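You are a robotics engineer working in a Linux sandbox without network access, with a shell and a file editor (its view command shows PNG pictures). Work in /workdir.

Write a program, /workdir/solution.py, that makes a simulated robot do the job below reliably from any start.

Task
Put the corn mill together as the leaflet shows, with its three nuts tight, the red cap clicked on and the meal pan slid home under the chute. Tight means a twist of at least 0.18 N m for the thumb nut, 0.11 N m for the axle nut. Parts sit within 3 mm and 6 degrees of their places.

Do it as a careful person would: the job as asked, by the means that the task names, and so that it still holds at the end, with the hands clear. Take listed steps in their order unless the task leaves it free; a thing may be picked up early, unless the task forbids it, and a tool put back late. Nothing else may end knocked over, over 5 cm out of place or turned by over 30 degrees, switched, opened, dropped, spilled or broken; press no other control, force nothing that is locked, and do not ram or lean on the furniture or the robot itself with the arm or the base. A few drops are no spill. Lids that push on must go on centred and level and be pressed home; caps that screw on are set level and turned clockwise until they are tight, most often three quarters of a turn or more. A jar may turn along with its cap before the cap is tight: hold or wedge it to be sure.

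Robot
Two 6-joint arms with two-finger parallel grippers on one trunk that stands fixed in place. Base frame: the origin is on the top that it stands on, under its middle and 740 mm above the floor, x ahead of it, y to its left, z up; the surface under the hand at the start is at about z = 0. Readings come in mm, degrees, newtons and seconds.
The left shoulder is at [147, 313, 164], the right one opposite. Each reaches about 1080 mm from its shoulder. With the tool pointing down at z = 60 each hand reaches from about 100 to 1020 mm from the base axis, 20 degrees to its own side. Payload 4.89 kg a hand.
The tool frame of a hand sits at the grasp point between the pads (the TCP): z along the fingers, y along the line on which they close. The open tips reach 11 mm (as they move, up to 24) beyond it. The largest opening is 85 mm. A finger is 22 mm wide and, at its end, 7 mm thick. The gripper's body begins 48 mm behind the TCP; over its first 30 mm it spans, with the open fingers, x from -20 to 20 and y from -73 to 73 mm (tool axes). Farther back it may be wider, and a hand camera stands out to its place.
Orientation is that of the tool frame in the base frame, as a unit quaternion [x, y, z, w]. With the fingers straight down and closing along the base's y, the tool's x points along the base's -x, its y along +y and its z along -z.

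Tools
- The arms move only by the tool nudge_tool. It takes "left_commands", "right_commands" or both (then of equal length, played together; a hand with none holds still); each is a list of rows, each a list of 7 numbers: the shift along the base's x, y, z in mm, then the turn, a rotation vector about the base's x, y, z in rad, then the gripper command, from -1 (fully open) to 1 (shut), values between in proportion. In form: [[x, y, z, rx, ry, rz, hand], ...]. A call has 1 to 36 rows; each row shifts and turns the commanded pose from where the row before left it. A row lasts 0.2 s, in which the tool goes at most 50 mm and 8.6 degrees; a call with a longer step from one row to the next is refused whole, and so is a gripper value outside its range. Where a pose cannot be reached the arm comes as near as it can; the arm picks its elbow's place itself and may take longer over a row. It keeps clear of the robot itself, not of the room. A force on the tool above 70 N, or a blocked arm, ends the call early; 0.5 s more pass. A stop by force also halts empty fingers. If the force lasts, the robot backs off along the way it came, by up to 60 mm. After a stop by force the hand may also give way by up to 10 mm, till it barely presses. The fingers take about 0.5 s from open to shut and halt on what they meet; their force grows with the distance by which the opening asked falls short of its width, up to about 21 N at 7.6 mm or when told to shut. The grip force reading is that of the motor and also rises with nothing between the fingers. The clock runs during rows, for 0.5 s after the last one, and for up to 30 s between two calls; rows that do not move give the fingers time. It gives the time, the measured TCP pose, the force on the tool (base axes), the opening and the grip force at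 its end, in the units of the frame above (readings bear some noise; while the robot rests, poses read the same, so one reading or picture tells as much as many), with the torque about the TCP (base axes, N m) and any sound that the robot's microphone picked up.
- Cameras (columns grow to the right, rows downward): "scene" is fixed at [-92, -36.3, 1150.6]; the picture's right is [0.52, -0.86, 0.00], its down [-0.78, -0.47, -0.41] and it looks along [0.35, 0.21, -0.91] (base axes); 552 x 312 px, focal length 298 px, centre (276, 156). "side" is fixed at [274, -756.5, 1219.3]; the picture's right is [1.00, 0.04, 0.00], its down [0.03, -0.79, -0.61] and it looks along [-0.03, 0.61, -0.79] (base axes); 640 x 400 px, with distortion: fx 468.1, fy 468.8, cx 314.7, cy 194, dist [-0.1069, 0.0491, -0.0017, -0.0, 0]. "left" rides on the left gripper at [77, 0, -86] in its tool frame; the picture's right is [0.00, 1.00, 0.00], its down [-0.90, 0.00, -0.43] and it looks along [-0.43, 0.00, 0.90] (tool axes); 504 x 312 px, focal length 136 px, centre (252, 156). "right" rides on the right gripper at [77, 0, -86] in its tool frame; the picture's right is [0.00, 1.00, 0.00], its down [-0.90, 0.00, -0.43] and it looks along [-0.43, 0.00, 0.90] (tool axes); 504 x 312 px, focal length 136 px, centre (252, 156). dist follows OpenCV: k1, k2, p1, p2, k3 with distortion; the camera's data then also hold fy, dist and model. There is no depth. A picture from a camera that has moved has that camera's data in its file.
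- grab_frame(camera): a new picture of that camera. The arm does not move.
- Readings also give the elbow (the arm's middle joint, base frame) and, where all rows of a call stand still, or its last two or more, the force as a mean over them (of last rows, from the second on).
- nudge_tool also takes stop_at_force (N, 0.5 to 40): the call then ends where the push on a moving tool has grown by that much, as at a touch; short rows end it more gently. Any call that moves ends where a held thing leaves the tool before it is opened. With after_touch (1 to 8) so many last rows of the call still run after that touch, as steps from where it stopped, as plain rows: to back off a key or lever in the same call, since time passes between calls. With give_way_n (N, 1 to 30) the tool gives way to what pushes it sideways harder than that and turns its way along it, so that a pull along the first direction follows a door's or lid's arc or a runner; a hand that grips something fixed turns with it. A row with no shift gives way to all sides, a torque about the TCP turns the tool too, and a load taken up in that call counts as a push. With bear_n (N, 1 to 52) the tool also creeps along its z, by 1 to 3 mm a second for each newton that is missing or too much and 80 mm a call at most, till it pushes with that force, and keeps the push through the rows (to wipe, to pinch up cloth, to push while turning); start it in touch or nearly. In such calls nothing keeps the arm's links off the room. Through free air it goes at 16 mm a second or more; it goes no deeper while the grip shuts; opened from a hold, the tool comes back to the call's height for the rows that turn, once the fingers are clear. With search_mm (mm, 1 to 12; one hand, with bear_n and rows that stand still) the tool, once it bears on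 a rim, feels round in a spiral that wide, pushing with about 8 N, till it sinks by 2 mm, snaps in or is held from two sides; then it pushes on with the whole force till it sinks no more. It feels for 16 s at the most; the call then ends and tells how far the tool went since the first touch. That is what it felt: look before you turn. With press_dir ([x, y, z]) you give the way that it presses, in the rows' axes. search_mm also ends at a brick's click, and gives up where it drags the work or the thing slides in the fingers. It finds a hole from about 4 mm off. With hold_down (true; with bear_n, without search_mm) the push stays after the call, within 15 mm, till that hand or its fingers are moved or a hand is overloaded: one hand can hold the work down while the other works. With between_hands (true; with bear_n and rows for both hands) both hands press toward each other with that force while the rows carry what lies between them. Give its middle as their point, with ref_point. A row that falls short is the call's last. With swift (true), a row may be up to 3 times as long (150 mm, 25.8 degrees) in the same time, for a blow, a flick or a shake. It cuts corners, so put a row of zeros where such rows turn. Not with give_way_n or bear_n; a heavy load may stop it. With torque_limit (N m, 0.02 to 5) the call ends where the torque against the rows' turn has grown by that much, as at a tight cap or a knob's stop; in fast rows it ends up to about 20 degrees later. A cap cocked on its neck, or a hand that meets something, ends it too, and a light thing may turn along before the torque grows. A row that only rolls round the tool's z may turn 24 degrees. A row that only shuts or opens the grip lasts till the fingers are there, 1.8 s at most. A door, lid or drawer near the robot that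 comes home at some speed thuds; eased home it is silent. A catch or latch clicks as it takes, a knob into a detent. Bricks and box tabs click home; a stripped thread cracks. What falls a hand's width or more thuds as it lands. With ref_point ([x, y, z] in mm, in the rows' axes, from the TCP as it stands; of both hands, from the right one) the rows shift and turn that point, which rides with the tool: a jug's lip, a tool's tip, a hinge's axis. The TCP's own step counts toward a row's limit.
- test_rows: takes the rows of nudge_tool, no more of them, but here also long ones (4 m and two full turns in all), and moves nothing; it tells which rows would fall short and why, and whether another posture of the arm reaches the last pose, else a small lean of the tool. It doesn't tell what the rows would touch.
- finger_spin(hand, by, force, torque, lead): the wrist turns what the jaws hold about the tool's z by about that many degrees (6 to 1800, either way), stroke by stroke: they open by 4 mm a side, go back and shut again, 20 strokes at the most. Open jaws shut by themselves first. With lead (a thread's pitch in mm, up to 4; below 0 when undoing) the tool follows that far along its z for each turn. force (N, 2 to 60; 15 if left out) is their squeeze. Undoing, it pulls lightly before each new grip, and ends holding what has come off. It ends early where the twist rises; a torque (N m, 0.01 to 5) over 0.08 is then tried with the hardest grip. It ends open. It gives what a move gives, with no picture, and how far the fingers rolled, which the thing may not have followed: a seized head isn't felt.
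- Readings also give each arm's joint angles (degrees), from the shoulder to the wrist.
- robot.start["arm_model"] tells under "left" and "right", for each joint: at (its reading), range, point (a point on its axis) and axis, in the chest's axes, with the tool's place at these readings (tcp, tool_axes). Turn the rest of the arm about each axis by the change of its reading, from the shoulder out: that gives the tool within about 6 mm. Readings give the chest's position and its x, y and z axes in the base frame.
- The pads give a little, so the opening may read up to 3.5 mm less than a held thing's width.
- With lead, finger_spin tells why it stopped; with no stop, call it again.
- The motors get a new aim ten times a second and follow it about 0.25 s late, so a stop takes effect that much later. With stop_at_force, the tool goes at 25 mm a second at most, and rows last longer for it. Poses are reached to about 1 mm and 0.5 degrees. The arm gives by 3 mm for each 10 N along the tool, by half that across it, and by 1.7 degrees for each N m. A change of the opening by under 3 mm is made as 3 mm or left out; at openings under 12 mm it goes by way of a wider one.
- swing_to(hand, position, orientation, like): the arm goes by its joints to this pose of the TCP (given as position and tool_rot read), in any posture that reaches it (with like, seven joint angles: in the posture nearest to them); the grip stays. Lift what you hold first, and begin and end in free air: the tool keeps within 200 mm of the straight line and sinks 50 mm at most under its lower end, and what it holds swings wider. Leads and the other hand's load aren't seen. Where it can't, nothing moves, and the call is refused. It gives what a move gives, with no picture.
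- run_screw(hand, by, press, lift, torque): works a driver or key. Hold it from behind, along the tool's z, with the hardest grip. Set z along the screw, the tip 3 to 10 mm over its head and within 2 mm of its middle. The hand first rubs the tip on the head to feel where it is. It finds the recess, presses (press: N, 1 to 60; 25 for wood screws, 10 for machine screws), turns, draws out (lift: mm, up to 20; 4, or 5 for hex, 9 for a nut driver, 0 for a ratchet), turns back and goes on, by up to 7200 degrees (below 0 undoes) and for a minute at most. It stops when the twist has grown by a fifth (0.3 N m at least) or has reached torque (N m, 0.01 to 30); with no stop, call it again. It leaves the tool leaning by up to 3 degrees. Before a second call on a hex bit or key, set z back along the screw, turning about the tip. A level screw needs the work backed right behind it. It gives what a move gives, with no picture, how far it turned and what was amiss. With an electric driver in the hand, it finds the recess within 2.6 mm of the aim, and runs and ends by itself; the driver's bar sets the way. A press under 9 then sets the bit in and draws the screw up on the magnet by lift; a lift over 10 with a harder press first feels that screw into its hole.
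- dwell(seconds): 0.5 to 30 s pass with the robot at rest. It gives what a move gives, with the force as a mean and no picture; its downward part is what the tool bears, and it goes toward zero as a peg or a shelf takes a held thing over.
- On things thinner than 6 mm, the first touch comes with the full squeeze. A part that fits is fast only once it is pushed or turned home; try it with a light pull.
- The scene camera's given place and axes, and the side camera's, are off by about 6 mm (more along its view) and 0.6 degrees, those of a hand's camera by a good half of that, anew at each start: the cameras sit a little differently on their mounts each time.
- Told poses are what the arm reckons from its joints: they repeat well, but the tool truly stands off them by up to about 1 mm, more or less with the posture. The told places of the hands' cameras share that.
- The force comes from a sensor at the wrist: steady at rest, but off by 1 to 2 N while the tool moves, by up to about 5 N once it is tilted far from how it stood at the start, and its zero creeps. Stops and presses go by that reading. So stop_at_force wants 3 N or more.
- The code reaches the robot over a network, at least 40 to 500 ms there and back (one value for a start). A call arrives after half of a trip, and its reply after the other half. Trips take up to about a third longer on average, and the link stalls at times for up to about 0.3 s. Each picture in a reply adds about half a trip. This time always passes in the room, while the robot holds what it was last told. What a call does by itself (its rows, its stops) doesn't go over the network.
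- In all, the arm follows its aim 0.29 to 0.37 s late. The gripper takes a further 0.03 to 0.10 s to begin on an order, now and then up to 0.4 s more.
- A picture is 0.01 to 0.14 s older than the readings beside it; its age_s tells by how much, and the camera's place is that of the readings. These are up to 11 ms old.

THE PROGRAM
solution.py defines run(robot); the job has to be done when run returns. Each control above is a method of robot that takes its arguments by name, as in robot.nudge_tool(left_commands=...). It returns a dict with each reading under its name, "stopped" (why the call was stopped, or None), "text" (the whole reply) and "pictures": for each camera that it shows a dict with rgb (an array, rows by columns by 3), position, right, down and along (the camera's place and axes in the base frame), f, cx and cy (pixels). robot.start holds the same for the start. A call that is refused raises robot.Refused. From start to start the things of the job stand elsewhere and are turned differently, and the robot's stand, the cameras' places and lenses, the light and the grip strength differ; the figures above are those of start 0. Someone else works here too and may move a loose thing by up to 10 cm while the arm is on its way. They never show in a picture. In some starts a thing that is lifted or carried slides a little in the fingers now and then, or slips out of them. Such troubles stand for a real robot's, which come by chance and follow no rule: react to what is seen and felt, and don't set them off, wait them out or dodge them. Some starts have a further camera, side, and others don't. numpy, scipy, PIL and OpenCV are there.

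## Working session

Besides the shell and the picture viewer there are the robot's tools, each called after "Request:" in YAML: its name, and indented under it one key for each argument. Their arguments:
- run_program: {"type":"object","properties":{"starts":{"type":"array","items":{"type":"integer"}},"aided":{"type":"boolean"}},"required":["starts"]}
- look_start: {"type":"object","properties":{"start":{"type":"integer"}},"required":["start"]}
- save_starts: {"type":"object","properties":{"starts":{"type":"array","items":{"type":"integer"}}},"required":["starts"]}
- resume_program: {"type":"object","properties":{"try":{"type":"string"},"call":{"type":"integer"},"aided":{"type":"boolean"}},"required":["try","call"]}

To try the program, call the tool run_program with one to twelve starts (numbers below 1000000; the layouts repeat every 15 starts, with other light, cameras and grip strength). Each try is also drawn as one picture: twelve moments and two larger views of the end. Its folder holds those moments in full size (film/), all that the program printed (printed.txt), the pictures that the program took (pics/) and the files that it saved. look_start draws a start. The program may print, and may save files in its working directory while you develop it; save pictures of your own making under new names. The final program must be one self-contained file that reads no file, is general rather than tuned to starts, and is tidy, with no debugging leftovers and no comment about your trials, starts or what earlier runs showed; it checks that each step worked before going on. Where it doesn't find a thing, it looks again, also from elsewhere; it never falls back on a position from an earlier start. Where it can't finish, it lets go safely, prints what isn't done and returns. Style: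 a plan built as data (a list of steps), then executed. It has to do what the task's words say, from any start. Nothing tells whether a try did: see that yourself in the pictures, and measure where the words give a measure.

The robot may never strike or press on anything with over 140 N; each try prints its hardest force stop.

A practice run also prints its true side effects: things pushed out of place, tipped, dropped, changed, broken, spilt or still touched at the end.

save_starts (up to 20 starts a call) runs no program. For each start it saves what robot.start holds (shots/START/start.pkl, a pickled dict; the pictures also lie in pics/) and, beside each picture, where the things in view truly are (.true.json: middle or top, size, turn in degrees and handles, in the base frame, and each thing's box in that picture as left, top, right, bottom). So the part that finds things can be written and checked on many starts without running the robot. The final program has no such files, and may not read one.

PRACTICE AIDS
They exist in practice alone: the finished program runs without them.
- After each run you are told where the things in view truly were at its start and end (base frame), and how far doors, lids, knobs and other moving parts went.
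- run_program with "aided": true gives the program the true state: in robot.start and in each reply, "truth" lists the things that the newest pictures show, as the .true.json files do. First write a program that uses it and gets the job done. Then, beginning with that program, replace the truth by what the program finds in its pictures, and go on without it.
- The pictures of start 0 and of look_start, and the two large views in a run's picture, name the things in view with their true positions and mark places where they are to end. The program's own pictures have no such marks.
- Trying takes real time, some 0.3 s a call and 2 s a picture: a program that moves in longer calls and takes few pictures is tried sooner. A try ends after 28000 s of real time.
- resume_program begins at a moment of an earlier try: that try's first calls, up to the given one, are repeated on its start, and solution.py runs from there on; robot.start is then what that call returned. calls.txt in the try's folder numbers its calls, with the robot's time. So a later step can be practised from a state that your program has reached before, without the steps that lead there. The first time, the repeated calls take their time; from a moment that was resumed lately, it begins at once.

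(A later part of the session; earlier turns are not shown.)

```bash
cd /workdir; cat src/80_plan.py; cat ed.py; cat mk2.sh
```

```text
# ---------------------------------------------------------------- the job

STUDS = (STUD_SPAN, -STUD_SPAN)
PLAN = [
    Step(PAN, slide_in, (-73, 0, 10)),
    Step(THRUST_RING, drop_on, (0, 0, 63), AXLE_TOP, lowest=121),
    Step(SLEEVE, slip_on, (0, 0, 71), AXLE_TOP),
    Step(CONE, drop_on, (0, 0, 74), AXLE_TOP, lowest=124),
    Step(WORM, slip_on, (0, 0, 98), AXLE_TOP),
    Step(BURR_RING, slip_on, (0, 0, 80), AXLE_TOP, yaw=90),
    Step(HOPPER, slip_on, (0, 0, 92), AXLE_TOP, yaw=90),
    *(Step(SPACER, slip_on, (0, y, 97), STUD_TOP) for y in STUDS),
    *(Step(THUMB_NUT, screw_on, (0, y, 105), STUD_TOP, lowest=111, pitch=1.0, twist=0.18) for y in STUDS),
    Step(COLLAR, slip_on, (0, 0, 136), AXLE_TOP),
    Step(CRANK, slip_on, (0, 0, 152), AXLE_TOP),
    Step(AXLE_NUT, screw_on, (0, 0, 173), AXLE_TOP, lowest=180, pitch=1.25, twist=0.11),
    Step(GRIP, slip_on, (PIN_SPAN, 0, 161), PIN_TOP),
    Step(CAP, click_on, (PIN_SPAN, 0, 202), PIN_TOP, lowest=205),
]
ATTEMPTS, MOVES = 10, 8


def fetch(cell, step):
    """Takes the step's part in a grasp in which it can be fitted; returns the side of the arm that holds it."""
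    seats, shifts = alike(step.kind, step.seat_pose(cell.mill.pose)), step.shifts(cell.mill.pose)

    def plans_for(thing, things):
        if thing.kind.becomes:
            return upright_carries(cell, thing, things, RIGHTING_TILTS[0])
        return carries(thing, things, cell.joints, seats, shifts, all_round=step.pitch > 0)

    for _ in range(MOVES):
        parts = cell.find(step.kind)
        plans = [plan for part in parts if part.kind is step.kind for plan in plans_for(part, cell.things)]
        plan = cell.choose(plans, shifts[-1])
        if plan:
            pick(cell, plan)
            return plan.side
        if not (any(stand_up(cell, part) for part in parts if part.kind.becomes)
                or any(stage(cell, part, lambda moved: plans_for(moved, cell.others(part))) for part in parts)
                or any(stage(cell, thing) for thing in hindrances(cell, parts[0]))):
            break
    raise Stuck(f"the {step.kind.name} cannot be reached")


def carry_out(cell, step):
    """Does one step, beginning it anew after each setback; returns the side of the arm that did it."""
    cell.attempted.clear()
    for attempt in range(ATTEMPTS):
        try:
            if attempt:
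                clear_hands(cell)
            while cell.lost:
                cell.search(*cell.lost.pop())
            side = fetch(cell, step)
            cell.fitted.append(Thing(step.kind, step.skill(cell, side, step), doubt=0))
            return side
        except Setback as setback:
            print(f"{step.kind.name}: {setback}")
    raise Stuck(f"the {step.kind.name} could not be fitted")


def stand_back(cell):
    """Leaves both hands empty and away from the mill."""
    try:
        clear_hands(cell)
        for side in SIDES:
            cell.make_way(side)
    except (Stuck, Setback) as reason:
        print(f"The hands could not be parked: {reason}")


def run(robot):
    cell, todo = Cell(robot), list(PLAN)
    try:
        cell.prepare()
        while todo:
            carry_out(cell, todo[0])
            todo.pop(0)
    except (Stuck, Setback) as reason:
        print(f"Not done: {', '.join(step.kind.name for step in todo)} ({reason})")
    if cell.mill:
        stand_back(cell)
def sub(f,a,b,n=1):
    f=next(g for g in __import__('glob').glob('/workdir/src/*.py') if g.split('/')[-1].startswith(f)) if f[0].isdigit() else f
    s=open(f).read(); assert s.count(a)>=1,(f,a); assert n is None or s.count(a)==n,(f,a,s.count(a)); open(f,'w').write(s.replace(a,b))
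export OMP_NUM_THREADS=1 OPENBLAS_NUM_THREADS=1
(timeout 570 python mock.py "range(0,15,2)" $1 > m0.txt 2>&1 & timeout 570 python mock.py "range(1,15,2)" $1 > m1.txt 2>&1; wait); cat m0.txt m1.txt | sort -n | cut -c1-${2:-420}
```

```bash
cd /workdir; cat src/50_cell.py src/40_robot.py
```

```text
# ---------------------------------------------------------------- the work place

# Camera places (x, y on the arm's own side, z), with the hand's yaw and tilt, for looking over the table.
SURVEY = [(400, 130, 300, 0, 0), (170, 150, 300, 0, 10), (250, 350, 300, 0, 20), (430, 420, 300, 0, 0),
          (230, 580, 300, 0, 25)]
FURTHER = [(100, 620, 300, 60, 20), (400, 600, 300, 0, 0), (560, 330, 340, 180, 0), (330, 250, 280, 90, 0),
           (120, 220, 280, 0, 25), (200, 20, 300, 0, 10), (400, 0, 320, 180, 0)]
# Tool places (x, z) and yaws over the mill, for calibrating a camera.
CALIBRATION = [(0, 215, 0), (0, 215, 90), (0, 215, 180), (0, 215, 270), (100, 140, 0), (-100, 140, 180)]
# The tool's distances and leans for looking round a place on the table, and at a part from close by.
ROUND = [(165, 0), (250, 0), (230, 25), (230, -25)]
CLOSE = [(58, -15), (60, 0), (90, 0), (90, 25), (130, 0), *ROUND]
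MOVED_BY, BOUNCED_BY = 150.0, 220.0
LOOKS, SURVEYS = 8, 3


def camera_over(at, yaw, tilt):
    """The tool pose that puts the hand's camera at a point."""
    tool = pose(yaw=yaw, pitch=180 + tilt)
    return shifted(tool, np.array(at) - carry(tool, CAMERA_AT))


@dataclass
class Load:
    """A part in the fingers, with its pose in the tool frame and the pose in which it stood."""
    kind: Kind
    pose: np.ndarray
    origin: np.ndarray

    @property
    def balls(self):
        return np.c_[carry(self.pose, self.kind.balls[:, :3]), self.kind.balls[:, 3]]


class Cell:
    """The robot and what it knows of the things round it."""

    def __init__(self, robot):
        self.robot, self.readings = robot, dict(robot.start)
        self.arms = {side: Arm(robot, side, self.readings) for side in SIDES}
        self.cameras = {side: Camera() for side in SIDES}
        self.mill = self.leaflet = self.table = None
        self.mill_for, self.loose, self.fitted, self.table_points, self.attempted, self.lost = {}, [], [], [], [], []

    @property
    def fixed(self):
        return [thing for thing in (self.mill, self.leaflet, *self.fitted) if thing]

    @property
    def things(self):
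        return self.fixed + self.loose

    @property
    def joints(self):
        return {side: arm.joints for side, arm in self.arms.items()}

    @property
    def unfitted(self):
        return [kind for kind in PARTS for _ in range(kind.count - sum(thing.kind is kind for thing in self.fitted))]

    def part(self, kind):
        return next(thing for thing in self.fitted if thing.kind is kind)

    def others(self, thing):
        return [other for other in self.things if other is not thing]

    def space(self, side, without=None):
        return Space(side, self.others(without), self.arms[OTHER[side]].joints)

    def view(self, side, picture):
        arm, other = self.arms[side], self.arms[OTHER[side]]
        return View(picture, self.cameras[side], *robot_balls(side, arm.joints, other.joints, arm.width))

    def look(self, side):
        return self.view(side, self.robot.grab_frame(camera=side)["pictures"][side])

    def path(self, side, goal):
        """A free path to a tool pose or to joint angles, closer by the robot itself if need be, or None."""
        arm, space = self.arms[side], self.space(side)
        joints = joints_for(side, goal)[0] if np.ndim(goal) == 2 else goal
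        opening, load = (arm.width, arm.load.balls) if arm.load else (arm.opening, None)
        path = space.route(arm.joints, joints, opening, load)
        return replace(space, leeway=LEEWAY).route(arm.joints, joints, opening, load) if path is None else path

    def travel(self, side, path):
        arm = self.arms[side]
        if path is None:
            raise Setback(f"the {side} arm has no free path")
        stopped = len(path) and arm.follow([*path, path[-1]])
        if stopped:
            raise Setback(f"the {side} arm did not arrive: {stopped}")

    def go(self, side, goal):
        self.travel(side, self.path(side, goal))

    def retreat_for(self, side, park):
        """The posture that an arm has to be in for the other one to reach its park; None if none will do."""
        arm, other = self.arms[side], self.arms[OTHER[side]]
        for retreat in (arm.joints, *(parked(side, *place) for place in PARKS)):
            if (Space(other.side, self.things, retreat).route(other.joints, park, other.opening) is not None
                    and self.path(side, retreat) is not None):
                return retreat
        return None

    def make_way(self, side, park=None):
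        """Parks the other arm, so that this one can work."""
        park = parked(OTHER[side]) if park is None else park
        retreat = self.retreat_for(side, park)
        if retreat is None:
            raise Setback("the arms are in each other's way")
        self.go(side, retreat)
        self.go(OTHER[side], park)

    def has_paths(self, plan, shift):
        """Whether the arm can get to the part, and with it to its goal shifted by so much."""
        thing, side, opening = plan.thing, plan.side, open_width(plan.thing.kind)
        retreat, space = self.retreat_for(side, plan.park), Space(side, self.others(thing), plan.park)
        if retreat is None:
            return False
        over_part = joints_for(side, hover(space, thing.pose @ plan.grasp, opening))[0]
        over_goal = joints_for(side, shifted(plan.goal @ plan.grasp, shift))[0]
        load = Load(thing.kind, inverse(plan.grasp), thing.pose)
        return (Space(side, self.things, plan.park).route(retreat, over_part, opening) is not None
                and space.route(over_part, over_goal, thing.kind.hold.width, load.balls) is not None)

    def path_to_part(self, plan):
        """Gets both arms ready for a plan; returns the path to over its part, or None if the robot can't reach it."""
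        side, arm, grasp = plan.side, self.arms[plan.side], plan.thing.pose @ plan.grasp
        self.make_way(side, plan.park)
        arm.open_to(open_width(plan.thing.kind))
        over = hover(self.space(side, plan.thing), grasp, arm.opening)
        path = self.path(side, over)
        return path if path is not None and arm.can_follow([*path, *line(over, grasp, 25)]) else None

    def choose(self, plans, shift):
        """Takes the hand over a part by the best plan that is unlike those that came to nothing; None if none works."""
        plans, blocked = [plan for plan in plans if sum(plan.likeness(other) == 1 for other in self.attempted) < 3], []
        for _ in range(min(len(plans), 16)):
            plan = max(plans, key=lambda plan: plan.worth - 3 * sum(map(plan.likeness, self.attempted))
                       - 8 * sum(plan.likeness(other) for other in blocked if np.allclose(other.park, plan.park)))
            path = self.path_to_part(plan) if self.has_paths(plan, shift) else None
            if path is not None:
                self.attempted.append(plan)
                self.travel(plan.side, path)
                return plan
            blocked.append(plan)
            plans = [other for other in plans if other is not plan]
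        return None

    def look_from(self, side, tools, count=np.inf):
        """Views from those of the tool poses that can be reached, up to a count."""
        views = []
        for tool in tools:
            if len(views) < count and self.space(side).room_at(tool, self.arms[side].opening)[0] > 8:
                try:
                    self.go(side, tool)
                    views.append(self.look(side))
                except Setback:
                    continue
        return views

    def look_over(self, side, places):
        """Views from camera places on the arm's own side."""
        sign = SIDES[side]
        return self.look_from(side, [camera_over((x, y * sign, z), yaw * sign, tilt) for x, y, z, yaw, tilt in places])

    def look_round(self, side, at, choices, count):
        """Views of a place on the table, from all sides and at the first distances and leans that can be reached."""
        self.arms[side].open_to(FULL_OPENING)
        return self.look_from(side, [pose((*at, 0), yaw, 180 + tilt) @ pose((0, 0, -back))
                                     for back, tilt in choices for yaw in (0, 90, 180, 270)], count)

    def find_mill(self):
        """Finds the mill and the leaflet that stands behind it."""
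        views = [self.view(side, self.robot.start["pictures"][side]) for side in SIDES]
        for side, y in (("left", 0), ("left", 250), ("right", 250), (None, None)):
            table = Map(views, 4.0)
            mill = table.candidates(MILL, 1)[0]
            leaflets = [found for found in table.candidates(LEAFLET, 8) if gap(found.pose, mill.pose) < 400]
            if mill.match > (0.33 if side else 0.2) and leaflets and leaflets[0].match > 0.5:
                self.mill, self.leaflet = replace(mill, doubt=8), replace(leaflets[0], doubt=10)
                return
            if side:
                self.make_way(side)
                views += self.look_over(side, [(330, y, 470, 0, 0)])
        raise Stuck("the mill and its leaflet were not found")

    def calibrate(self, side):
        """Finds how the hand's camera sits and where the mill is for this arm; returns the views that it took."""
        self.make_way(side)
        tools = np.array([self.mill.pose @ pose((x, 0, z), yaw, 180) for x, z, yaw in CALIBRATION])
        near = self.look_from(side, tools[np.argsort(-np.nan_to_num(joints_for(side, tools)[:, 5]))])
        wide, camera, fits = self.look_over(side, SURVEY), self.cameras[side], []
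        closer = Map(near, 3.0, area=around([self.mill.pose], 240)).candidates(MILL, 1)[0]
        for mill in (self.mill, closer, replace(closer, pose=closer.pose @ pose(yaw=180))):
            camera.correction = pose()
            for views, reach in ((near, 5), (near + wide[:2], 2)):
                mill = fit(mill, views, standing(MILL, rise=0.7), reach=reach, camera=camera)
            fits.append((mill, camera.correction))
        mill, camera.correction = max(fits, key=lambda found: found[0].match)
        if len(near) < 3 or mill.match < 0.4:
            raise Stuck(f"the {side} camera could not be calibrated on the mill")
        self.mill_for[side], self.mill = mill.pose, replace(mill, doubt=0)
        return near + wide

    def prepare(self):
        """Calibrates both cameras and finds everything."""
        self.find_mill()
        views = [view for side in SIDES for view in self.calibrate(side)]
        leaflet = fit(self.leaflet, best_views(self.leaflet, views, 5), standing(LEAFLET), reach=4)
        self.leaflet = replace(leaflet, doubt=3) if leaflet.match > 0.4 else self.leaflet
        self.table = Map(views, 4.0, [self.mill]).table_top()
        self.survey(views)
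        self.table_points = [thing.pose[:2, 3] for thing in self.things]

    def survey(self, views=()):
        """Finds the loose parts in the views, and looks from other places while any is missing."""
        views, fallen = list(views), not views
        rounds = [(side, places) for places in ((FURTHER,) if views else (SURVEY, FURTHER)) for side in SIDES]
        for side, places in [*rounds, (None, None)]:
            if len(views) > len(SURVEY):
                self.loose = spot_parts(views, self.unfitted, self.fixed, self.table, fallen)
                if len(self.loose) == len(self.unfitted):
                    return
            if side:
                self.make_way(side)
                views += self.look_over(side, places)

    def search(self, side, kind, places):
        """Looks for a lost part, standing or fallen, round the places where it was."""
        stops = np.linspace(places[0][:2, 3], places[-1][:2, 3], int(gap(places[0], places[-1]) / 150) + 1)
        views = [view for stop in stops for view in self.look_round(side, stop, ROUND, 4 if len(stops) < 3 else 2)]
        self.loose += spot_parts(views, [kind.part], self.things, around(places, BOUNCED_BY, self.table), fallen=True)

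    def inspect(self, thing):
        """Looks at a stubby part from close by and from all sides, to tell which way up it is."""
        views = []
        for side in sorted(SIDES, key=lambda side: -SIDES[side] * thing.pose[1, 3]):
            if len(views) < 3:
                self.make_way(side)
                views += self.look_round(side, thing.pose[:2, 3], CLOSE, 4)
        self.loose.remove(thing)
        area = around([thing.pose], MOVED_BY, self.table)
        for seen in [*spot_parts(views, [thing.kind.part], self.things, area, fallen=True), thing]:
            whole = [view for view in views if in_full_view(seen, view, self.things)]
            showing = best_views(seen, whole or views, 4, self.things)
            if showing and (placed := way_up(seen, showing)).match > LIKE_ENOUGH:
                self.loose.append(replace(placed, upset=gap(seen.pose, thing.pose) > 40))
                return

    def find(self, kind):
        """The loose parts of a kind, standing ones first, once it is known where and how they lie."""
        surveys = 0
        for _ in range(LOOKS):
            parts = [thing for thing in self.loose if thing.kind.part is kind]
            upset = [thing for thing in parts if thing.upset]
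            if upset:
                self.inspect(upset[0])
            elif parts:
                return sorted(parts, key=lambda thing: thing.kind is not kind)
            elif surveys < SURVEYS:
                surveys += 1
                self.survey()
        raise Stuck(f"the {kind.name} was not found")

    def review(self, side, view, target):
        """Follows the loose parts in a view to where they are now; says whether the target is still in its place."""
        in_place = False
        for thing in sorted(self.loose, key=lambda thing: thing is not target):
            others = self.others(thing)
            if thing is not target and not (gap(thing.pose, target.pose) < 220 and in_full_view(thing, view, others)):
                continue
            seen = fit(thing, [view], standing(thing.kind), others)
            if seen.match <= FOUND:
                area = around([thing.pose], MOVED_BY + thing.kind.radius, self.table)
                found = spot_parts([view], [thing.kind], others, area)
                if not found and thing is target:
                    self.loose.remove(thing)
                    self.lost.append((side, thing.kind, [thing.pose]))
                    raise Setback(f"the {thing.kind.name} is no longer where it was")
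                thing.pose = found[0].pose if found else thing.pose
            elif thing is target:
                in_place, thing.pose = True, seen.pose
        return in_place


# ---------------------------------------------------------------- driving an arm

ROWS_A_CALL = 36
FALLEN_SHORT = 8.0


class Arm:
    """One arm with its hand: what it reads and its basic moves."""

    def __init__(self, robot, side, readings):
        self.robot, self.side, self.readings = robot, side, readings
        self.opening, self.aim, self.load, self.heard_click = self.width, self.pose, None, False

    @property
    def pose(self):
        frame = pose(self.readings[f"{self.side}_position"])
        frame[:3, :3] = Rotation.from_quat(self.readings[f"{self.side}_tool_rot"]).as_matrix()
        return frame

    @property
    def joints(self):
        return np.array(self.readings[f"{self.side}_joint angles"], float)[[0, 1, 3, 4, 5, 6]]

    @property
    def width(self):
        return self.readings[f"{self.side}_gripper_width"]

    @property
    def twist(self):
        return self.readings[f"{self.side}_torque"][2]

    @property
    def roll_room(self):
        """How far the wrist can still turn clockwise and anticlockwise."""
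        roll = SIDES[self.side] * self.joints[5]
        return JOINT_HIGH[5] + roll, JOINT_HIGH[5] - roll

    def call(self, control, **arguments):
        try:
            reply = getattr(self.robot, control)(**arguments)
        except self.robot.Refused as refusal:
            raise Setback(f"{control} was refused: {refusal}") from refusal
        self.readings.update(reply)
        self.heard_click |= any(sound in str(reply.get("heard")) for sound in ("snap", "click"))
        return reply

    def commands(self, start, poses):
        """The rows that lead from start through the poses."""
        hand = float(np.clip(1 - 2 * self.opening / FULL_OPENING, -1, 1))
        rows = [[*(b[:3, 3] - a[:3, 3]), *turn_between(a, b), hand] for a, b in zip([start, *poses], poses)]
        return np.array(rows).tolist()

    def can_follow(self, poses):
        """Whether the robot itself finds all the poses in reach, from one to the next."""
        poses = list(poses)[::-1][::len(poses) // ROWS_A_CALL + 1][::-1]
        reply = self.call("test_rows", **{f"{self.side}_commands": self.commands(self.aim, poses)})
        return "fall short" not in reply["text"]

    def follow(self, poses, **options):
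        """Runs through the poses, a row each, and returns why it stopped early, if it did."""
        rows, stopped = self.commands(self.aim, poses), None
        while rows and not stopped:
            stopped = self.call("nudge_tool", **{f"{self.side}_commands": rows[:ROWS_A_CALL]}, **options)["stopped"]
            rows = rows[ROWS_A_CALL:]
        if not stopped and "bear_n" not in options and length(self.pose[:3, 3] - poses[-1][:3, 3]) > FALLEN_SHORT:
            stopped = "it fell short"
        self.aim = self.pose if stopped or "bear_n" in options else poses[-1]
        return stopped

    def move(self, goal, step=40.0, **options):
        return self.follow(line(self.aim, goal, step), **options)

    def stay(self, rows=1, **options):
        return self.follow([self.aim] * rows, **options)

    def open_to(self, opening):
        self.opening = opening
        return self.stay()

    def align(self, goal, within=0.3):
        """Comes down on a pose from the same side each time, which takes up the play in the joints."""
        outward = unit((goal[:3, 3] - [60, 420 * SIDES[self.side], 0]) * [1, 1, 0])
        above = shifted(goal, 2 * np.cross(UP, outward) + 3 * UP)
        for _ in range(3):
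            stopped = self.follow([*line(self.aim, above, 25), above, goal])
            self.aim = self.pose
            if stopped or gap(self.pose, goal) < within:
                break
        return stopped
```

```bash
cd /workdir; cat src/32_grasp.py; cat mock.py; cat dev/log.py
```

```text
# ---------------------------------------------------------------- choosing a grasp

FINGER_ROOM, BACKING = 7.0, 110.0
TILTS = (0, -10, 10, -17, 17, -24, 24, -32, 32, -40, 40)
RIGHTING_TILTS = (45, -45, 32, -32, 58, -58)
PARKS = ((45, 400), (10, 400), (90, 280), (160, 280))


def parked(side, heading=45, out=400):
    return posture(side, heading, out, 380)


def grasps(kind, tilt=0.0):
    """Tool poses in a part's frame; a hand that leans by tilt, about its closing line, grips near the middle."""
    hold, side, slope = kind.hold, 1 if tilt >= 0 else -1, np.radians(abs(tilt))
    tool = pose(pitch=180 + tilt)
    lowest = carry(tool, (-side * PAD_HALF_WIDTH, 0, tip_reach(hold.width)))
    overhang = min((PAD_HALF_WIDTH + (4 if tilt and kind.height <= 20 else 0)) * np.cos(slope),
                   min(kind.height / 3, 5) / max(np.tan(slope), 1e-6))
    tool = shifted(tool, (side * overhang, 0, hold.low) - lowest)
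    spots = hold.spots
    if tilt:
        nearest = min(abs(x) for x, _ in spots)
        spots = sorted({(x, (yaw + turn) % 360) for x, yaw in spots for turn in (0, 180) if abs(x) == nearest})
    return np.array([pose((x, 0, 0), yaw) @ tool for x, yaw in spots])


def open_width(kind):
    return kind.hold.width + 2 * FINGER_ROOM


def alike(kind, frame):
    """The poses in which a part looks as it does in this one."""
    return np.array([frame @ pose(yaw=yaw) for yaw in np.arange(0, 360, kind.period or 15)])


def room_along(space, tools, shifts, opening):
    """The least room over the shifts, for an array of tool poses."""
    single, where = np.unique(tools.reshape(-1, 16).round(3) + 0.0, axis=0, return_inverse=True)
    single, room = single.reshape(-1, 4, 4), np.full(len(single), np.inf)
    for by in shifts:
        free = room > 0
        room[free] = np.minimum(room[free], space.room_at(shifted(single[free], by), opening))
    return room[where.ravel()].reshape(tools.shape[:-2])


def rises(top):
    """Shifts straight up, from none to top."""
    return [(0, 0, z) for z in np.linspace(0, top, int(top / 35) + 2)]


def room_over(space, tools, opening):
    """The room for leaving tool poses of one lean straight up (first row) and along the tool's axis (second row)."""
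    straight = room_along(space, tools, rises(70), opening)
    if lean_of(tools[0]) > 175:
        return np.array([straight, straight])
    backed = [space.room_at(tools @ pose((0, 0, -back)), opening) for back in np.linspace(0, BACKING, 5)]
    return np.array([straight, np.min(backed, 0)])


def hover(space, tool, opening):
    """The free pose from which a hand comes to a tool pose.

    It lies straight over it, up to the height that clears every loose part, unless a leaning hand has more room
    along its axis.
    """
    straight, backward = room_over(space, tool[None], opening)[:, 0]
    if min(backward, 10) > max(straight, -2):
        return tool @ pose((0, 0, -BACKING))
    poses = np.array([raised(tool, rise) for rise in np.linspace(0, max(TRAVEL_HEIGHT - tool[2, 3], 70), 8)])
    return poses[np.flatnonzero(space.room_at(poses, opening) > 0).max(initial=3)]


def toward(start, goal, rise):
    """The pose that lies so much higher than start, on the straight way to a higher goal."""
    way = goal[:3, 3] - start[:3, 3]
    return shifted(start, way * rise / way[2]) if way[2] > rise else raised(start, rise)


@dataclass
class Carry:
    """A way to move a part: by which arm, with the other in which posture, by which grasp and to where."""
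    thing: Thing
    side: str
    park: np.ndarray
    grasp: np.ndarray
    goal: np.ndarray
    worth: float

    def likeness(self, other):
        """From 0 for another part or arm to 1 for much the same grasp."""
        if self.thing.kind is not other.thing.kind or self.side != other.side:
            return 0.0
        same_lean = abs(lean_of(self.grasp) - lean_of(other.grasp)) < 1
        return 1.0 if same_lean and np.degrees(length(turn_between(self.grasp, other.grasp))) < 40 else 0.3


def out_of_sight(thing, grasp, others):
    """The share of a part that other things hide from the hand's camera, at a grasp and over it."""
    points, eye = carry(thing.pose, thing.kind.edges[::4, :3]), carry(thing.pose @ grasp, CAMERA_AT)
    return np.mean([hidden(points, eye + rise * UP, others) for rise in (0, 130)])


def carries(thing, things, joints, goals, shifts, tilt=0.0, all_round=False):
    """The ways to take a part to one of the goals, which it nears by the shifts.

    With all_round, the hand needs room at every goal that its wrist can turn to.
    """
    kind, choices, found = thing.kind, grasps(thing.kind, tilt), []
    others = [other for other in things if other is not thing]
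    unseen = np.array([out_of_sight(thing, grasp, others) for grasp in choices])
    for side, (heading, out) in itertools.product(SIDES, PARKS):
        park = parked(OTHER[side], heading, out)
        space = Space(side, others, park)
        room = room_over(space, thing.pose @ choices, open_width(kind)).max(0)
        usable, at_part = choices[room > 0], (np.minimum(room, 10) - 8 * unseen)[room > 0]
        if not len(usable):
            continue
        at_goal = room_along(space, goals[:, None] @ usable, shifts, open_width(kind))
        if all_round:
            at_goal = np.minimum(at_goal, np.where(np.isfinite(at_goal), at_goal, np.inf).min(0))
        start = joints_for(side, thing.pose @ usable)
        end = joints_for(side, goals[:, None] @ usable).reshape(*at_goal.shape, 6)
        cost = (effort(joints[side], start) + effort(start, end) + effort(joints[OTHER[side]], park)
                + 10 * np.maximum(start[:, 1] - 35, 0))
        worth = at_part + np.minimum(at_goal, 10) / 2 - cost / 100
        worth = np.where(at_goal > 0, worth, -np.inf)
        found += [Carry(thing, side, park, grasp, goals[column.argmax()], column.max())
                  for grasp, column in zip(usable, worth.T) if column.max() > -np.inf]
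    return found
"""kinematic mock: planning and paths only.  python mock.py layouts [seed]"""
import glob,pickle,sys,time,json
exec(''.join(open(f).read() for f in sorted(glob.glob('/workdir/src/*.py'))))
from lay import all_truth
np.set_printoptions(suppress=True,precision=1,linewidth=160)
KINDS={k.name:k for k in PARTS}
def true_pose(t):
    P=pose((*t['centre'][:2],0),t['yaw'])
    return {'meal pan':P@pose(yaw=90),'mill crank':P@pose((-16.5,0,0))}.get(t['name'],P)
class Fake:
    class Refused(Exception): pass
    def __init__(s,start):
        s.start={k:v for k,v in start.items() if k!='pictures'}; s.rd=dict(s.start); s.t=0; s.width=None; s.cmd={}
        for h in SIDES:
            P=pose(s.rd[h+'_position']); P[:3,:3]=Rotation.from_quat(s.rd[h+'_tool_rot']).as_matrix(); s.cmd[h]=P
    def bad(s,h,P,w):
        oj=np.array(s.rd[OTHER[h]+'_joint angles'])[[0,1,3,4,5,6]]
        if P[2,3]>260 or length(P[:2,3]-[60,420*np.sign(P[1,3])])>330: return not np.isfinite(joints_for(h,P)).all()
        sp=Space(h,[],oj); j=joints_for(h,P); return not np.isfinite(j).all() or sp.clearance(j,w)[0]<STRICT*np.sin(yaw_of(P)/20+LAY)*(P[2,3]>0)-(0 if STRICT else 4)
    def test_rows(s,**k):
        h='left' if 'left_commands' in k else 'right'; rows=np.array(k[h+'_commands']); P=s.cmd[h]; assert len(rows)<=36
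        if length(rows[:,:3]).sum()>4000 or length(rows[:,3:6]).sum()>4*np.pi: raise s.Refused('long')
        for r in rows:
            P=P.copy(); P[:3,3]+=r[:3]; P[:3,:3]=Rotation.from_rotvec(r[3:6]).as_matrix()@P[:3,:3]
            if P[2,3]>60 and s.bad(h,P,s.rd[h+'_gripper_width']): LOG.append('short'); return dict(text='would fall short')
        return dict(text='ok')
    def nudge_tool(s,**k):
        h='left' if 'left_commands' in k else 'right'; rows=np.array(k[h+'_commands']); P=s.cmd[h]; stopped=None
        assert len(rows)<=36
        if 'stop_at_force' in k and abs(rows[:,0].sum())>30 and abs(rows[:,2].sum())<3: rows=rows[:-3]; stopped='force'
        for r in rows:
            a=np.degrees(length(r[3:6])); roll=abs(unit(r[3:6])@P[:3,2])>.995
            if length(r[:3])>50 or a>(24 if roll else 8.6): raise s.Refused(f'row {r}')
            P=P.copy(); P[:3,3]+=r[:3]; P[:3,:3]=Rotation.from_rotvec(r[3:6]).as_matrix()@P[:3,:3]
            j=joints_for(h,P)[0]
            if not np.isfinite(j).all(): LOG.append(f'UNREACHABLE {h} {P[:3,3]}'); raise s.Refused('unreachable')
        s.cmd[h]=P; s.t+=.2*len(rows)+.8; w=(1-rows[-1,6])/2*85
        s.rd.update({h+'_position':P[:3,3].tolist(),h+'_tool_rot':Rotation.from_matrix(P[:3,:3]).as_quat().tolist(),h+'_joint angles':[j[0],j[1],0,*j[2:]],h+'_gripper_width':w if w>1 else s.width,'stopped':stopped})
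        return dict(s.rd)
MILLS=pickle.load(open('/workdir/mills.pkl','rb'))
def prepare(self):
    m,l=MILLS[LAY]; m=pose((*(m[:2,3]/10).round()*10,0)); self.mill=Thing(MILL,m,doubt=0); self.leaflet=Thing(LEAFLET,l,doubt=3); self.mill_for={h:m for h in SIDES}; self.table=IN_REACH
    self.loose=[Thing(KINDS[t['name']],true_pose(t)) for t in all_truth(LAY) if t['name'] in KINDS]
    G['have']=[t.kind for t in self.loose]
    for k in PARTS:
        for _ in range(k.count-G['have'].count(k)): 
            t=Thing(k,pose((300,0,0))); self.table_points=[u.pose[:2,3] for u in self.things]; t.pose=free_spots(self,t)[0]; self.loose.append(t)
    self.table_points=[t.pose[:2,3] for t in self.things]; G['cell']=self
    for side in SIDES: self.make_way(side); self.look_over(side,SURVEY)
Cell.prepare=prepare; Cell.look=lambda self,side:None
def review(self,side,view,target):
    self.robot.width=target.kind.hold.width
    if RNG is not None and RNG.random()<PM and not getattr(target,'moved',0):
        target.moved=1; hull=cv2.convexHull(np.array(self.table_points,np.float32))
        for _ in range(50):
            a=RNG.uniform(0,6.28); P=shifted(target.pose,RNG.uniform(50,100)*np.array([np.cos(a),np.sin(a),0]))@pose(yaw=RNG.uniform(-25,25))
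            g=carry(P,target.kind.balls[:,:3])
            if cv2.pointPolygonTest(hull,tuple(P[:2,3]),True)>-40 and depth_off(FEET,g).min()>20 and all(depth_off(o.kind.solids,carry(inverse(o.pose),g)).min()>18 for o in self.others(target)): target.pose=P; return False
    return True
Cell.review=review
def fit(thing,*a,**k): return replace(thing,match=.9)
def tell_apart(*a): pass
def pin_offset(*a): return np.zeros(3)
def sink(arm,z,edges):
    low=G['step'].lowest; arm.move(at_height(arm.aim,max(z,low)+arm.aim[2,3]-foot_of(arm)),4.5); return z<low
def tighten(arm,step,slack): return .3
_f=Arm.follow
def follow(self,poses,**o):
    r=_f(self,poses,**o)
    if 'torque_limit' in o:
        G['n']=G.get('n',0)+1
        if G['n']%7==0: return 'torque'
    if 'torque_limit' in o:
        room=G['cell'].space(self.side).room_at(np.array(poses),self.width+8).min()
        if room<-3: LOG.append(f'stroke room {room:.0f} {G["step"].kind.name} {self.side}')
    return r
Arm.follow=follow
_co=carry_out
def carry_out(cell,step): G['step']=step; return _co(cell,step)
_stage=stage
def stage(cell,thing,*a):
    r=_stage(cell,thing,*a); LOG.append(f'stage {thing.kind.name} {r}'); return r
def cap_mock(cell,side,step):
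    seat=slip_on(cell,side,step); cell.robot.width=27; over=centre_crank(cell,side,step.seat[2]); cell.arms[side].align(over); withdraw(cell,side); return seat
for s in PLAN:
    if s.kind is CAP: s.skill=cap_mock
_p=print
def print(*a): LOG.append(' '.join(map(str,a)))
G={}; PM=.35; STRICT=float(__import__("os").environ.get("STRICT",0))
if __name__=='__main__':
    for LAY in eval(sys.argv[1]):
      for seed in (eval(sys.argv[2]) if len(sys.argv)>2 else [None]):
        RNG=None if seed is None else np.random.default_rng(seed*100+LAY); LOG=[]; G.clear(); t0=time.process_time()
        R=Fake(pickle.load(open(f'/workdir/shots/{LAY}/start.pkl','rb'))); run(R)
        _p(LAY,seed,len(G['have']),'sim %.0f cpu %.0f'%(R.t,time.process_time()-t0),[l for l in LOG if 'been moved' not in l],flush=True)
import traceback
LOG=open('log.txt','w',buffering=1); G={}
def say(*a): print(f"[{G['R'].rd['clock']:.0f}]",*a,file=LOG)
def print(*a,file=None,_p=print):
    if file: _p(*a,file=file)
    else: say('!!',*a)
def tru(kind,near):
    T=[t for t in G['R'].truth if t['name']==kind.name]
    return min(T,key=lambda t:length(true_pose(t)[:3,3]-near[:3,3])) if T else None
def diff(kind,est,frame=None):
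    t=tru(kind,est)
    if not t: return 'no truth'
    P=true_pose(t); d=P[:3,3]-est[:3,3]
    if frame is not None: d=d@frame[:3,:3]
    return f"true-est {d.round(1)} yaw {wrap(yaw_of(P)-yaw_of(est),kind.period) if kind.period else 0:.1f} tilt {t['tilt']}/{lean_of(est):.1f}"
def wrapf(name,before=None,after=None):
    f=globals()[name]
    def g(*a,**k):
        s=before(*a,**k) if before else None
        r=f(*a,**k)
        if after: after(r,s,*a,**k)
        return r
    globals()[name]=g
def _pick0(cell,plan):
    thing=plan.thing
    G['R'].tag='pick '+thing.kind.name; say('PICK',thing.kind.name,thing.pose[:2,3].round(),plan.side,'lean %.0f'%(180-lean_of(plan.grasp)),'worth %.1f'%plan.worth,'park %.0f'%-plan.park[0],'call',G['R'].calls)
def _pick1(r,s,cell,plan):
    a=cell.arms[plan.side]; say('  lifted w',a.width,'held',a.load.pose[:3,3],diff(a.load.kind,held_pose(a),a.pose))
wrapf('pick',_pick0,_pick1)
def _m0(cell,side): G['R'].tag='held '+cell.arms[side].load.kind.name; return cell.arms[side].load.pose.copy()
def _m1(r,s,cell,side):
    a=cell.arms[side]; say('  measured',(a.load.pose-s)[:3,3],'match %.2f'%G['match'],diff(a.load.kind,held_pose(a),a.pose))
wrapf('measure_load',_m0,_m1)
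def _f1(r,s,*a,**k): G['match']=r.match
wrapf('fit',None,_f1)
def _s1(r,s,arm,z,edges):
    h=held_pose(arm); say('  sink to %.1f'%z,'stop' if r else 'free','foot',(h[:3,3]-G['c'].mill_for[arm.side][:3,3]*[1,1,0]).round(1),'F',arm.force,diff(arm.load.kind,h),G['R'].sound)
wrapf('sink',None,_s1)
def _t1(r,s,arm,step,slack): say('  tighten most %.2f'%r,'T',arm.twist,'slack',slack,'room %.0f'%arm.roll_room[0],diff(arm.load.kind,held_pose(arm)),G['R'].sound)
wrapf('tighten',None,_t1)
def _h0(arm,at): return (arm.roll_room[0],arm.twist,arm.force)
def _h1(r,s,arm,at):
    t=tru(arm.load.kind,held_pose(arm)); say('  hold: room was %.0f T %.2f'%s[:2],'F',s[2],'w',arm.width,'z %.1f/%.1f'%(arm.pose[2,3],at[2]),t and (t['foot_top_z'][0],t['yaw']))
wrapf('take_new_hold',_h0,_h1)
def _p1(r,s,cell,side,view): say('  pin',r,'match %.2f'%G['match'],diff(CRANK,next(t for t in cell.fitted if t.kind is CRANK).pose))
wrapf('pin_offset',None,_p1)
_stay=Arm.stay
def stay(self,rows=1,**o):
    p=self.pose; r=_stay(self,rows,**o)
    if o: say('  stay',o,'moved',(self.pose-p)[:3,3].round(1),'z %.1f'%self.pose[2,3],'F',self.force,(r or '')[:70],diff(self.load.kind,held_pose(self)) if self.load else '',G['R'].sound)
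    return r
Arm.stay=stay
def _c1(r,s,cell,step):
    G['R'].tag='done '+step.kind.name
    t=tru(step.kind,cell.fitted[-1].pose); m=cell.mill.pose
    say('DONE',step.kind.name,t and ((true_pose(t)[:3,3]-m[:3,3]*[1,1,0]).round(1),t['yaw'],t['tilt']),'call',G['R'].calls)
    pickle.dump(dict(cams={h:cell.cameras[h].correction for h in SIDES},mill=cell.mill.pose,mill_for=cell.mill_for,leaflet=cell.leaflet.pose,pts=cell.table_points,table=cell.table,
       loose=[(t.kind.name,t.pose,t.match) for t in cell.loose],fitted=[(t.kind.name,t.pose) for t in cell.fitted],call=G['R'].calls,opening={h:cell.arms[h].opening for h in SIDES}),open(f'state{len(cell.fitted):02d}.pkl','wb'))
wrapf('carry_out',None,_c1)
_prepare=Cell.prepare
def prepare(self):
    G['c']=self
    if 'STATE' in globals():
        S=pickle.loads(STATE); self.mill=Thing(MILL,S['mill'],doubt=0); self.mill_for=S['mill_for']; self.leaflet=Thing(LEAFLET,S['leaflet'],doubt=3); self.table_points=S['pts']; self.table=S.get('table',np.array([[-40,-590],[720,590]])+[0,S['mill'][1,3]])
        for h in SIDES: self.cameras[h].correction=S['cams'][h]
        self.loose=[Thing(KINDS[n],p,m) for n,p,m in S['loose']]; self.fitted=[Thing(KINDS[n],p,doubt=0) for n,p in S['fitted']]; return
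    G['R'].tag='cal'; _prepare(self)
    say('prepared',{h:self.mill_for[h][:3,3] for h in SIDES},len(self.loose),[(t.kind.name,round(t.match,2)) for t in self.loose if t.match<.45])
Cell.prepare=prepare
if 'STATE' in globals(): PLAN=PLAN[len(pickle.loads(STATE)['fitted']):]
_run=run
def run(robot):
    G['R']=Rec(robot)
    try: _run(G['R'])
    except Exception: say('CRASH',traceback.format_exc())
    say('END')
def _cc1(r,s,cell,side,seat): say('  centred',diff(CRANK,cell.part(CRANK).pose))
wrapf('centre_crank',None,_cc1)
_withdraw=withdraw
def withdraw(cell,side):
    a=cell.arms[side]
    if a.width<3 and a.pose[2,3]>220: say('  tips at foot %.1f'%(a.pose[2,3]-tip_reach(0)-14),a.force,a.heard_click)
    return _withdraw(cell,side)
_inspect=Cell.inspect
def inspect(self,thing):
    G['R'].tag='inspect '+thing.kind.part.name; n=G['R'].n; _inspect(self,thing)
    T=[(t['centre'],t['yaw'],t['tilt']) for t in G['R'].truth if t['name']==thing.kind.part.name and length(np.array(t['centre'][:2])-thing.pose[:2,3])<100]
    say('INSPECT',thing.kind.name,thing.pose[:2,3].round(),round(yaw_of(thing.pose)),'v',n,G['R'].n,'->',[(t.kind.name,t.pose[:2,3].round(),round(yaw_of(t.pose)),round(t.match,2)) for t in self.loose[-1:] if t.kind.part is thing.kind.part],'true',T)
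Cell.inspect=inspect
_survey=Cell.survey
def survey(self,views=()):
    if not views: G['R'].tag='survey'
    _survey(self,views)
    if not views: say('SURVEY',[(t.kind.name,t.pose[:2,3].round(),round(t.match,2)) for t in self.loose])
Cell.survey=survey
```

```bash
cd /workdir; ls runs/043* | head -40; ls runs/043*/*176* | head; cat src/20_parts.py | sed -n 1,224p
```

```text
runs/043_start166:
calls.txt
film
film.png
pics
printed.txt
solution.py

runs/043_start167:
calls.txt
film
film.png
pics
printed.txt
solution.py

runs/043_start168:
calls.txt
film
film.png
pics
printed.txt
solution.py

runs/043_start169:
calls.txt
film
film.png
pics
printed.txt
solution.py

runs/043_start170:
calls.txt
film
film.png
pics
printed.txt
solution.py



# ---------------------------------------------------------------- how things look

# Weights on red, green and blue (with the table at 1, 1, 1) under which a colour stands out by about 1.
# WOOD tells lit wood from shadow and is blind to the grain; NOT_BLACK is the same for all but the darkest shades.
TINTS = np.array([[-2.2, 3.05, -0.85], [1.85, -2.6, 0.75], [0, 1.8, -1.8], [0, -2.4, 2.4],
                  [-0.65, -0.65, -0.65], [0.65, 0.65, 0.65], [3.3, 0, -1.4], [1.0, 1.0, 0]], np.float32)
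TINT_RANGES = [(0, 1), (0, 1), (0, 1), (0, 1), (-1.95, 0.05), (0, 2), (1.2, 2.4), (0.4, 1.5)]
GREEN, RED, YELLOW, PALE, DARK, LIGHT, WOOD, NOT_BLACK = range(8)
FAR_SIDE, ALL_ROUND, NEAR_SIDE = -1, 0, 1


def edge_rows(points, normals, z, tint, shows):
    """Level edge points as rows (x, y, z, normal x, normal y, tint, side on which the edge shows)."""
    ones = np.ones((len(points), 1))
    return np.hstack([points, z * ones, normals * ones, tint * ones, shows * ones])


def circle(radius, z, tint, shows=FAR_SIDE, at=(0, 0), arc=(0, 360)):
    """A round edge; a negative radius makes it the rim of a hole."""
    count = int(np.clip(abs(radius) * np.radians(arc[1] - arc[0]) / 2.5, 16, 60))
    angles = np.radians(np.linspace(*arc, 2 * count + 1)[1::2])
    normals = np.stack([np.cos(angles), np.sin(angles)], -1)
    return edge_rows(at + abs(radius) * normals, np.sign(radius) * normals, z, tint, shows)


def sides(corners, z, tint, shows=FAR_SIDE, trim=2.0):
    """The straight edges between corners, with the face on their left."""
    rows = []
    for a, b in zip(np.array(corners, float), np.array(corners[1:], float)):
        along, count = unit(b - a), int(np.clip(length(b - a) / 3, 7, 40))
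        points = np.linspace(a + trim * along, b - trim * along, count)
        rows.append(edge_rows(points, (along[1], -along[0]), z, tint, shows))
    return np.vstack(rows)


def oblong(x0, x1, y0, y1):
    return [(x0, y0), (x1, y0), (x1, y1), (x0, y1), (x0, y0)]


def round_hole(radius, z, at=(0, 0)):
    return circle(-radius, z, LIGHT, ALL_ROUND, at)


def square_hole(z, half=8.0):
    return sides(oblong(-half, half, -half, half)[::-1], z, LIGHT, ALL_ROUND)


def band(x0, x1, half, z, tint, shows=ALL_ROUND):
    """The two long edges of a bar that lies along x."""
    corners = oblong(x0, x1, -half, half)
    return np.vstack([sides(ends, z, tint, shows, trim=1.2) for ends in (corners[:2], corners[2:4])])


def flanks(radius, x0, x1, axis, tint):
    """The outline along a cylinder that lies along x, with its axis at that height."""
    return np.vstack([band(x0, x1, 0.97 * radius, axis - shows * radius / 4, tint, shows)
                      for shows in (FAR_SIDE, NEAR_SIDE)])


def butt(radius, x, axis, tint):
    """The outline across the end of such a cylinder."""
    ends = np.sign(x) * np.array([(abs(x), -radius / 2), (abs(x), radius / 2)])
    return np.vstack([sides(ends, axis - shows * 0.95 * radius, tint, shows, trim=0)
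                      for shows in (FAR_SIDE, NEAR_SIDE)])


def both_ways(corners, z, tint, shows=FAR_SIDE):
    """Straight edges, and the same ones half a turn round."""
    return np.vstack([sides(way * np.array(corners), z, tint, shows) for way in (1, -1)])


def ears(start, z, tint):
    """The two ears by which a part sits on the studs."""
    return both_ways(oblong(start, 102, -14, 14)[:4], z, tint)


# ---------------------------------------------------------------- the mill and its parts

@dataclass
class Hold:
    """How a part is gripped: its width there, the height of the finger tips, and the choices of (x, yaw) on it."""
    width: float
    low: float
    spots: tuple = tuple((0, yaw) for yaw in range(0, 360, 15))


@dataclass(eq=False)
class Kind:
    """A sort of thing. Its origin lies at its foot; it looks the same every period degrees, 0 if it is round.

    A part that has fallen over is a kind of its own: it becomes another, whose pose in it is given, by a quarter turn.
    So is a part that is gripped otherwise than its usual kind.
    """
    name: str
    period: float
    hold: Hold
    solids: list
    edges: list
    count: int = 1
    becomes: "Kind" = None
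    turn: np.ndarray = None
    usual: "Kind" = None

    def __post_init__(self):
        self.usual = self.usual or self
        self.edges, self.part = np.vstack(self.edges), self.becomes.part if self.becomes else self
        self.upright = self.turn @ self.becomes.upright if self.becomes else pose()
        x, y, half_x, half_y, r0, r1, _, z1, _ = np.array(self.solids, float).T
        self.height = z1.max()
        self.radius = (np.hypot(abs(x) + half_x, abs(y) + half_y) + np.maximum(r0, r1)).max()
        self.extent = np.hypot(self.radius, self.height)
        self.any_way_round = self.radius < 45 and not self.becomes
        grid = np.mgrid[-108:109:12, -48:49:12, 4:self.height:8].reshape(3, -1).T
        inside = grid[depth_off([(*solid[:-1], np.inf) for solid in self.solids], grid) < 1]
        self.balls = np.c_[inside, np.full(len(inside), 7.0)]


@dataclass(eq=False)
class Thing:
    """Something seen: how well it matched, how far off its pose may be, and whether it may have toppled."""
    kind: Kind
    pose: np.ndarray
    match: float = 1.0
    doubt: float = 1.0
    upset: bool = False


STUD_SPAN = 88.0
MILL = Kind("mill", 360, None,
            [block(-112, 55, -75, 75, 0, 10), drum(30, 10, 50), drum(46.5, 50, 63), drum(46.5, 63, 81, wall=7),
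             block(-69, -40, -14, 14, 50, 69), drum(4, 63, 186),
             *(block(-14, 14, way * 42, way * 102, 64, 80) for way in (1, -1)),
             *(drum(3, 80, 116, (0, way * STUD_SPAN)) for way in (1, -1))],
            [sides(oblong(-111.5, 54.5, -74.5, 74.5), 10, GREEN, trim=4),
             both_ways([(13.5, 50), (13.5, 101.3), (-13.5, 101.3), (-13.5, 50)], 80, GREEN),
             circle(46.5, 81, GREEN, arc=(-65, 65)), circle(-39.7, 81, LIGHT, ALL_ROUND)])
LEAFLET = Kind("leaflet", 360, None,
               [block(15 * step, 193 - 6 * step, -211, 211, 29.5 * step, 29.5 * (step + 1)) for step in range(9)],
               [sides([(14, 210), (0, 210), (0, -210), (14, -210)], 0, PALE, ALL_ROUND)])
PAN = Kind("meal pan", 180, Hold(56, 14, ((-18, 0), (18, 180), (-12, 0), (12, 180), (0, 0), (0, 180))),
           [block(-33, 33, -28, 28, 0, 32)], [sides(oblong(-33, 33, -28, 28), 32, PALE, ALL_ROUND, trim=9)])
THRUST_RING = Kind("thrust ring", 0, Hold(28, 1.5), [drum(14, 0, 8)],
                   [circle(13.9, 7.5, YELLOW), round_hole(4.3, 8.3), circle(13.4, 0.7, YELLOW, NEAR_SIDE)])
SLEEVE = Kind("square drive sleeve", 90, Hold(16, 60, ((0, 0), (0, 90), (0, 180), (0, 270))),
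              [drum(15, 0, 3), block(-8, 8, -8, 8, 0, 100)],
              [sides(oblong(-8, 8, -8, 8), 100, PALE, ALL_ROUND), round_hole(4.3, 100), circle(15.1, 3, PALE)])
CONE = Kind("cone burr", 90, Hold(52, 1.5), [drum(26, 0, 24, top=17)],
            [circle(25.5, 1.5, DARK, ALL_ROUND), square_hole(24)])
WORM = Kind("feed worm", 90, Hold(35, 22), [drum(17.5, 0, 38)], [circle(18.1, 36.8, PALE), square_hole(38)])
BURR_RING = Kind("burr ring", 180, Hold(28, 1.5, ((-62, 0), (62, 180))),
                 [drum(47, 0, 12), block(-102, 102, -14, 14, 0, 12)],
                 [circle(47, 12, PALE, arc=(22, 158)), circle(47, 12, PALE, arc=(202, 338)), ears(48, 12, PALE),
                  circle(-23, 12, PALE, ALL_ROUND), *(round_hole(3.7, 12, (way * STUD_SPAN, 0)) for way in (1, -1))])
HOPPER = Kind("corn hopper", 180, Hold(28, 0.8, ((-78, 0), (78, 180))),
              [drum(30, 0, 25, top=39), drum(39, 25, 55, top=50, wall=4), block(-102, 102, -14, 14, 0, 5)],
              [circle(49.7, 55, RED), ears(55, 5, RED), both_ways([(102, -14), (102, 14)], 0.5, RED, NEAR_SIDE)])
SPACER = Kind("stud spacer", 0, Hold(20, 1.5), [drum(10, 0, 8)],
              [circle(10, 7.5, DARK), round_hole(3.6, 8), circle(9.8, 0.7, DARK, NEAR_SIDE)], count=2)
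THUMB_NUT = Kind("thumb nut", 0, Hold(28, 5), [drum(14, 0, 15)],
                 [circle(13.6, 14.3, YELLOW), round_hole(2.9, 15.2), circle(12.9, 6, YELLOW, NEAR_SIDE)], count=2)
COLLAR = Kind("spacing collar", 90, Hold(32, 5), [drum(16, 0, 16)], [circle(16, 16, PALE), square_hole(16)])
PIN_SPAN = 100.0
CRANK = Kind("mill crank", 360, Hold(34, 6, ((0, 0), (0, 180))),
             [drum(17, 0, 20), drum(19, 0, 21, (-60, 0)), block(-60, 100, -8, 8, 0, 9), drum(12.5, 0, 9, (PIN_SPAN, 0)),
              drum(4.5, 9, 58.5, (PIN_SPAN, 0))],
             [circle(16.7, 20, GREEN, arc=(35, 145)), circle(16.7, 20, GREEN, arc=(215, 325)), square_hole(20),
              circle(18.5, 20.5, GREEN, at=(-60, 0), arc=(35, 325)),
              circle(12.5, 9, GREEN, at=(PIN_SPAN, 0), arc=(-130, 130)),
              sides([(22, -8), (88, -8)], 9, GREEN), sides([(88, 8), (22, 8)], 9, GREEN)])
AXLE_NUT = Kind("axle nut", 0, Hold(34, 5), [drum(17, 0, 20)],
                [circle(16.1, 19.4, DARK), circle(16.4, 1, DARK, NEAR_SIDE)])
GRIP = Kind("crank grip", 0, Hold(27, 20), [drum(13.5, 0, 40)], [circle(-3.5, 40, NOT_BLACK, ALL_ROUND)])
CAP = Kind("grip cap", 0, Hold(18, 3), [drum(9, 0, 11), drum(7, 11, 14)],
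           [circle(9, 11, RED), circle(8.5, 0.5, RED, NEAR_SIDE)])
PARTS = [HOPPER, BURR_RING, CRANK, PAN, CONE, WORM, COLLAR, SLEEVE, AXLE_NUT, THUMB_NUT, THRUST_RING, SPACER, CAP, GRIP]
LOOKALIKE = {THRUST_RING: THUMB_NUT, THUMB_NUT: THRUST_RING, WORM: COLLAR, COLLAR: WORM}


# ---------------------------------------------------------------- parts that have fallen over

def lying(kind, period, grip_at, edges):
    """A round part that lies on its side, with its foot toward -x."""
    half, radius = kind.height / 2, kind.hold.width / 2
    return Kind(f"fallen {kind.name}", period, Hold(2 * radius, 1.5, ((grip_at, 0), (grip_at, 180))),
                [block(-half, half, -radius, radius, 0, 2 * radius)], edges,
                becomes=kind, turn=pose((-half, 0, radius), pitch=90))


def upturned(fallen, grip_at, edges):
    """A round part that stands on its head, and is laid on its side first."""
    height, radius = fallen.part.height, fallen.hold.width / 2
    return Kind(f"upturned {fallen.part.name}", 30, Hold(2 * radius, 1.5, ((grip_at, 0), (grip_at, 180))),
                [drum(radius, 0, height)], edges, becomes=fallen, turn=pose((-radius, 0, height / 2), pitch=90))


FALLEN_SLEEVE = Kind("fallen sleeve", 360, Hold(16, 2.5, tuple((x, yaw) for x in (0, -20, 20) for yaw in (0, 180))),
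                     [block(-50, 50, -8, 8, 0, 21), block(-50, -47, -13, 13, 0, 29)],
                     [*(band(x, x + 32, 8, 18.4 - 0.07 * x, PALE) for x in (-46, -14, 18)),
                      sides([(50, -8), (50, 8)], 16, PALE, ALL_ROUND),
                      sides([(-48.7, 12), (-48.7, -12)], 27, PALE, ALL_ROUND, trim=0),
                      *(sides([(-45.7, y), (-45.7, y + 4)], 24, PALE, ALL_ROUND, trim=0) for y in (-14, 10))],
                     becomes=SLEEVE, turn=pose((-50, 0, 15), pitch=94))
# The worm's sides and ends mirror the table, so only its upper half looks pale.
FALLEN_WORM = lying(WORM, 180, 0,
                    [band(-12, 12, 14, 29, PALE, FAR_SIDE), both_ways([(19.5, -10), (19.5, 10)], 33, PALE),
                     band(-12, 12, 16.5, 27, PALE, NEAR_SIDE), both_ways([(19, -10), (19, 10)], 29, PALE, NEAR_SIDE)])
FALLEN_GRIP = lying(GRIP, 180, 0,
                    [flanks(13, -12, 12, 13.5, WOOD), both_ways([(20, -8), (20, 8)], 24.4, WOOD, ALL_ROUND)])
FALLEN_NUT = lying(THUMB_NUT, 360, 4,
                   [flanks(13.6, -1.5, 7.5, 14, YELLOW), butt(13.6, 7.5, 14, YELLOW), butt(8, -7.5, 14, YELLOW),
                    *(sides([(-1.5, y), (-1.5, y - 3)], 22, YELLOW, ALL_ROUND, trim=0) for y in (13, -10))])
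FALLEN_CAP = lying(CAP, 360, 2, [flanks(9, -7, 5, 9, RED), butt(9, -7, 9, RED), butt(7.5, 7, 9, RED)])
UPTURNED_NUT = upturned(FALLEN_NUT, -3,
                        [circle(13.6, 8.5, YELLOW), round_hole(3.2, 15), circle(13, 0.7, YELLOW, NEAR_SIDE)])
UPTURNED_CAP = upturned(FALLEN_CAP, 1.5, [circle(8.7, 14, RED), round_hole(3.5, 14), circle(8.7, 2, RED, NEAR_SIDE)])
FALLEN = [FALLEN_SLEEVE, FALLEN_WORM, FALLEN_GRIP, FALLEN_NUT, FALLEN_CAP, UPTURNED_NUT, UPTURNED_CAP]
# The same parts as gripped by their ends, for when they have rolled up against something.
ENDWAYS = {kind: replace(kind, hold=Hold(kind.part.height, 1.5, ((0, 90), (0, 270))), edges=[kind.edges], usual=kind)
           for kind in (FALLEN_WORM, FALLEN_GRIP, FALLEN_NUT, FALLEN_CAP)}
# The parts that look much the same whichever way up they are: their exact shape, their bore and their colour.
STUBBY = {THUMB_NUT: ([drum(7.7, 0, 5.5), drum(14, 5.5, 15)], drum(2.8, -1, 16), YELLOW),
          CAP: ([drum(9, 0, 11), drum(9, 11, 14, top=5.4)], drum(4.1, -1, 10), RED)}ls: cannot access 'runs/043*/*176*': No such file or directory
```

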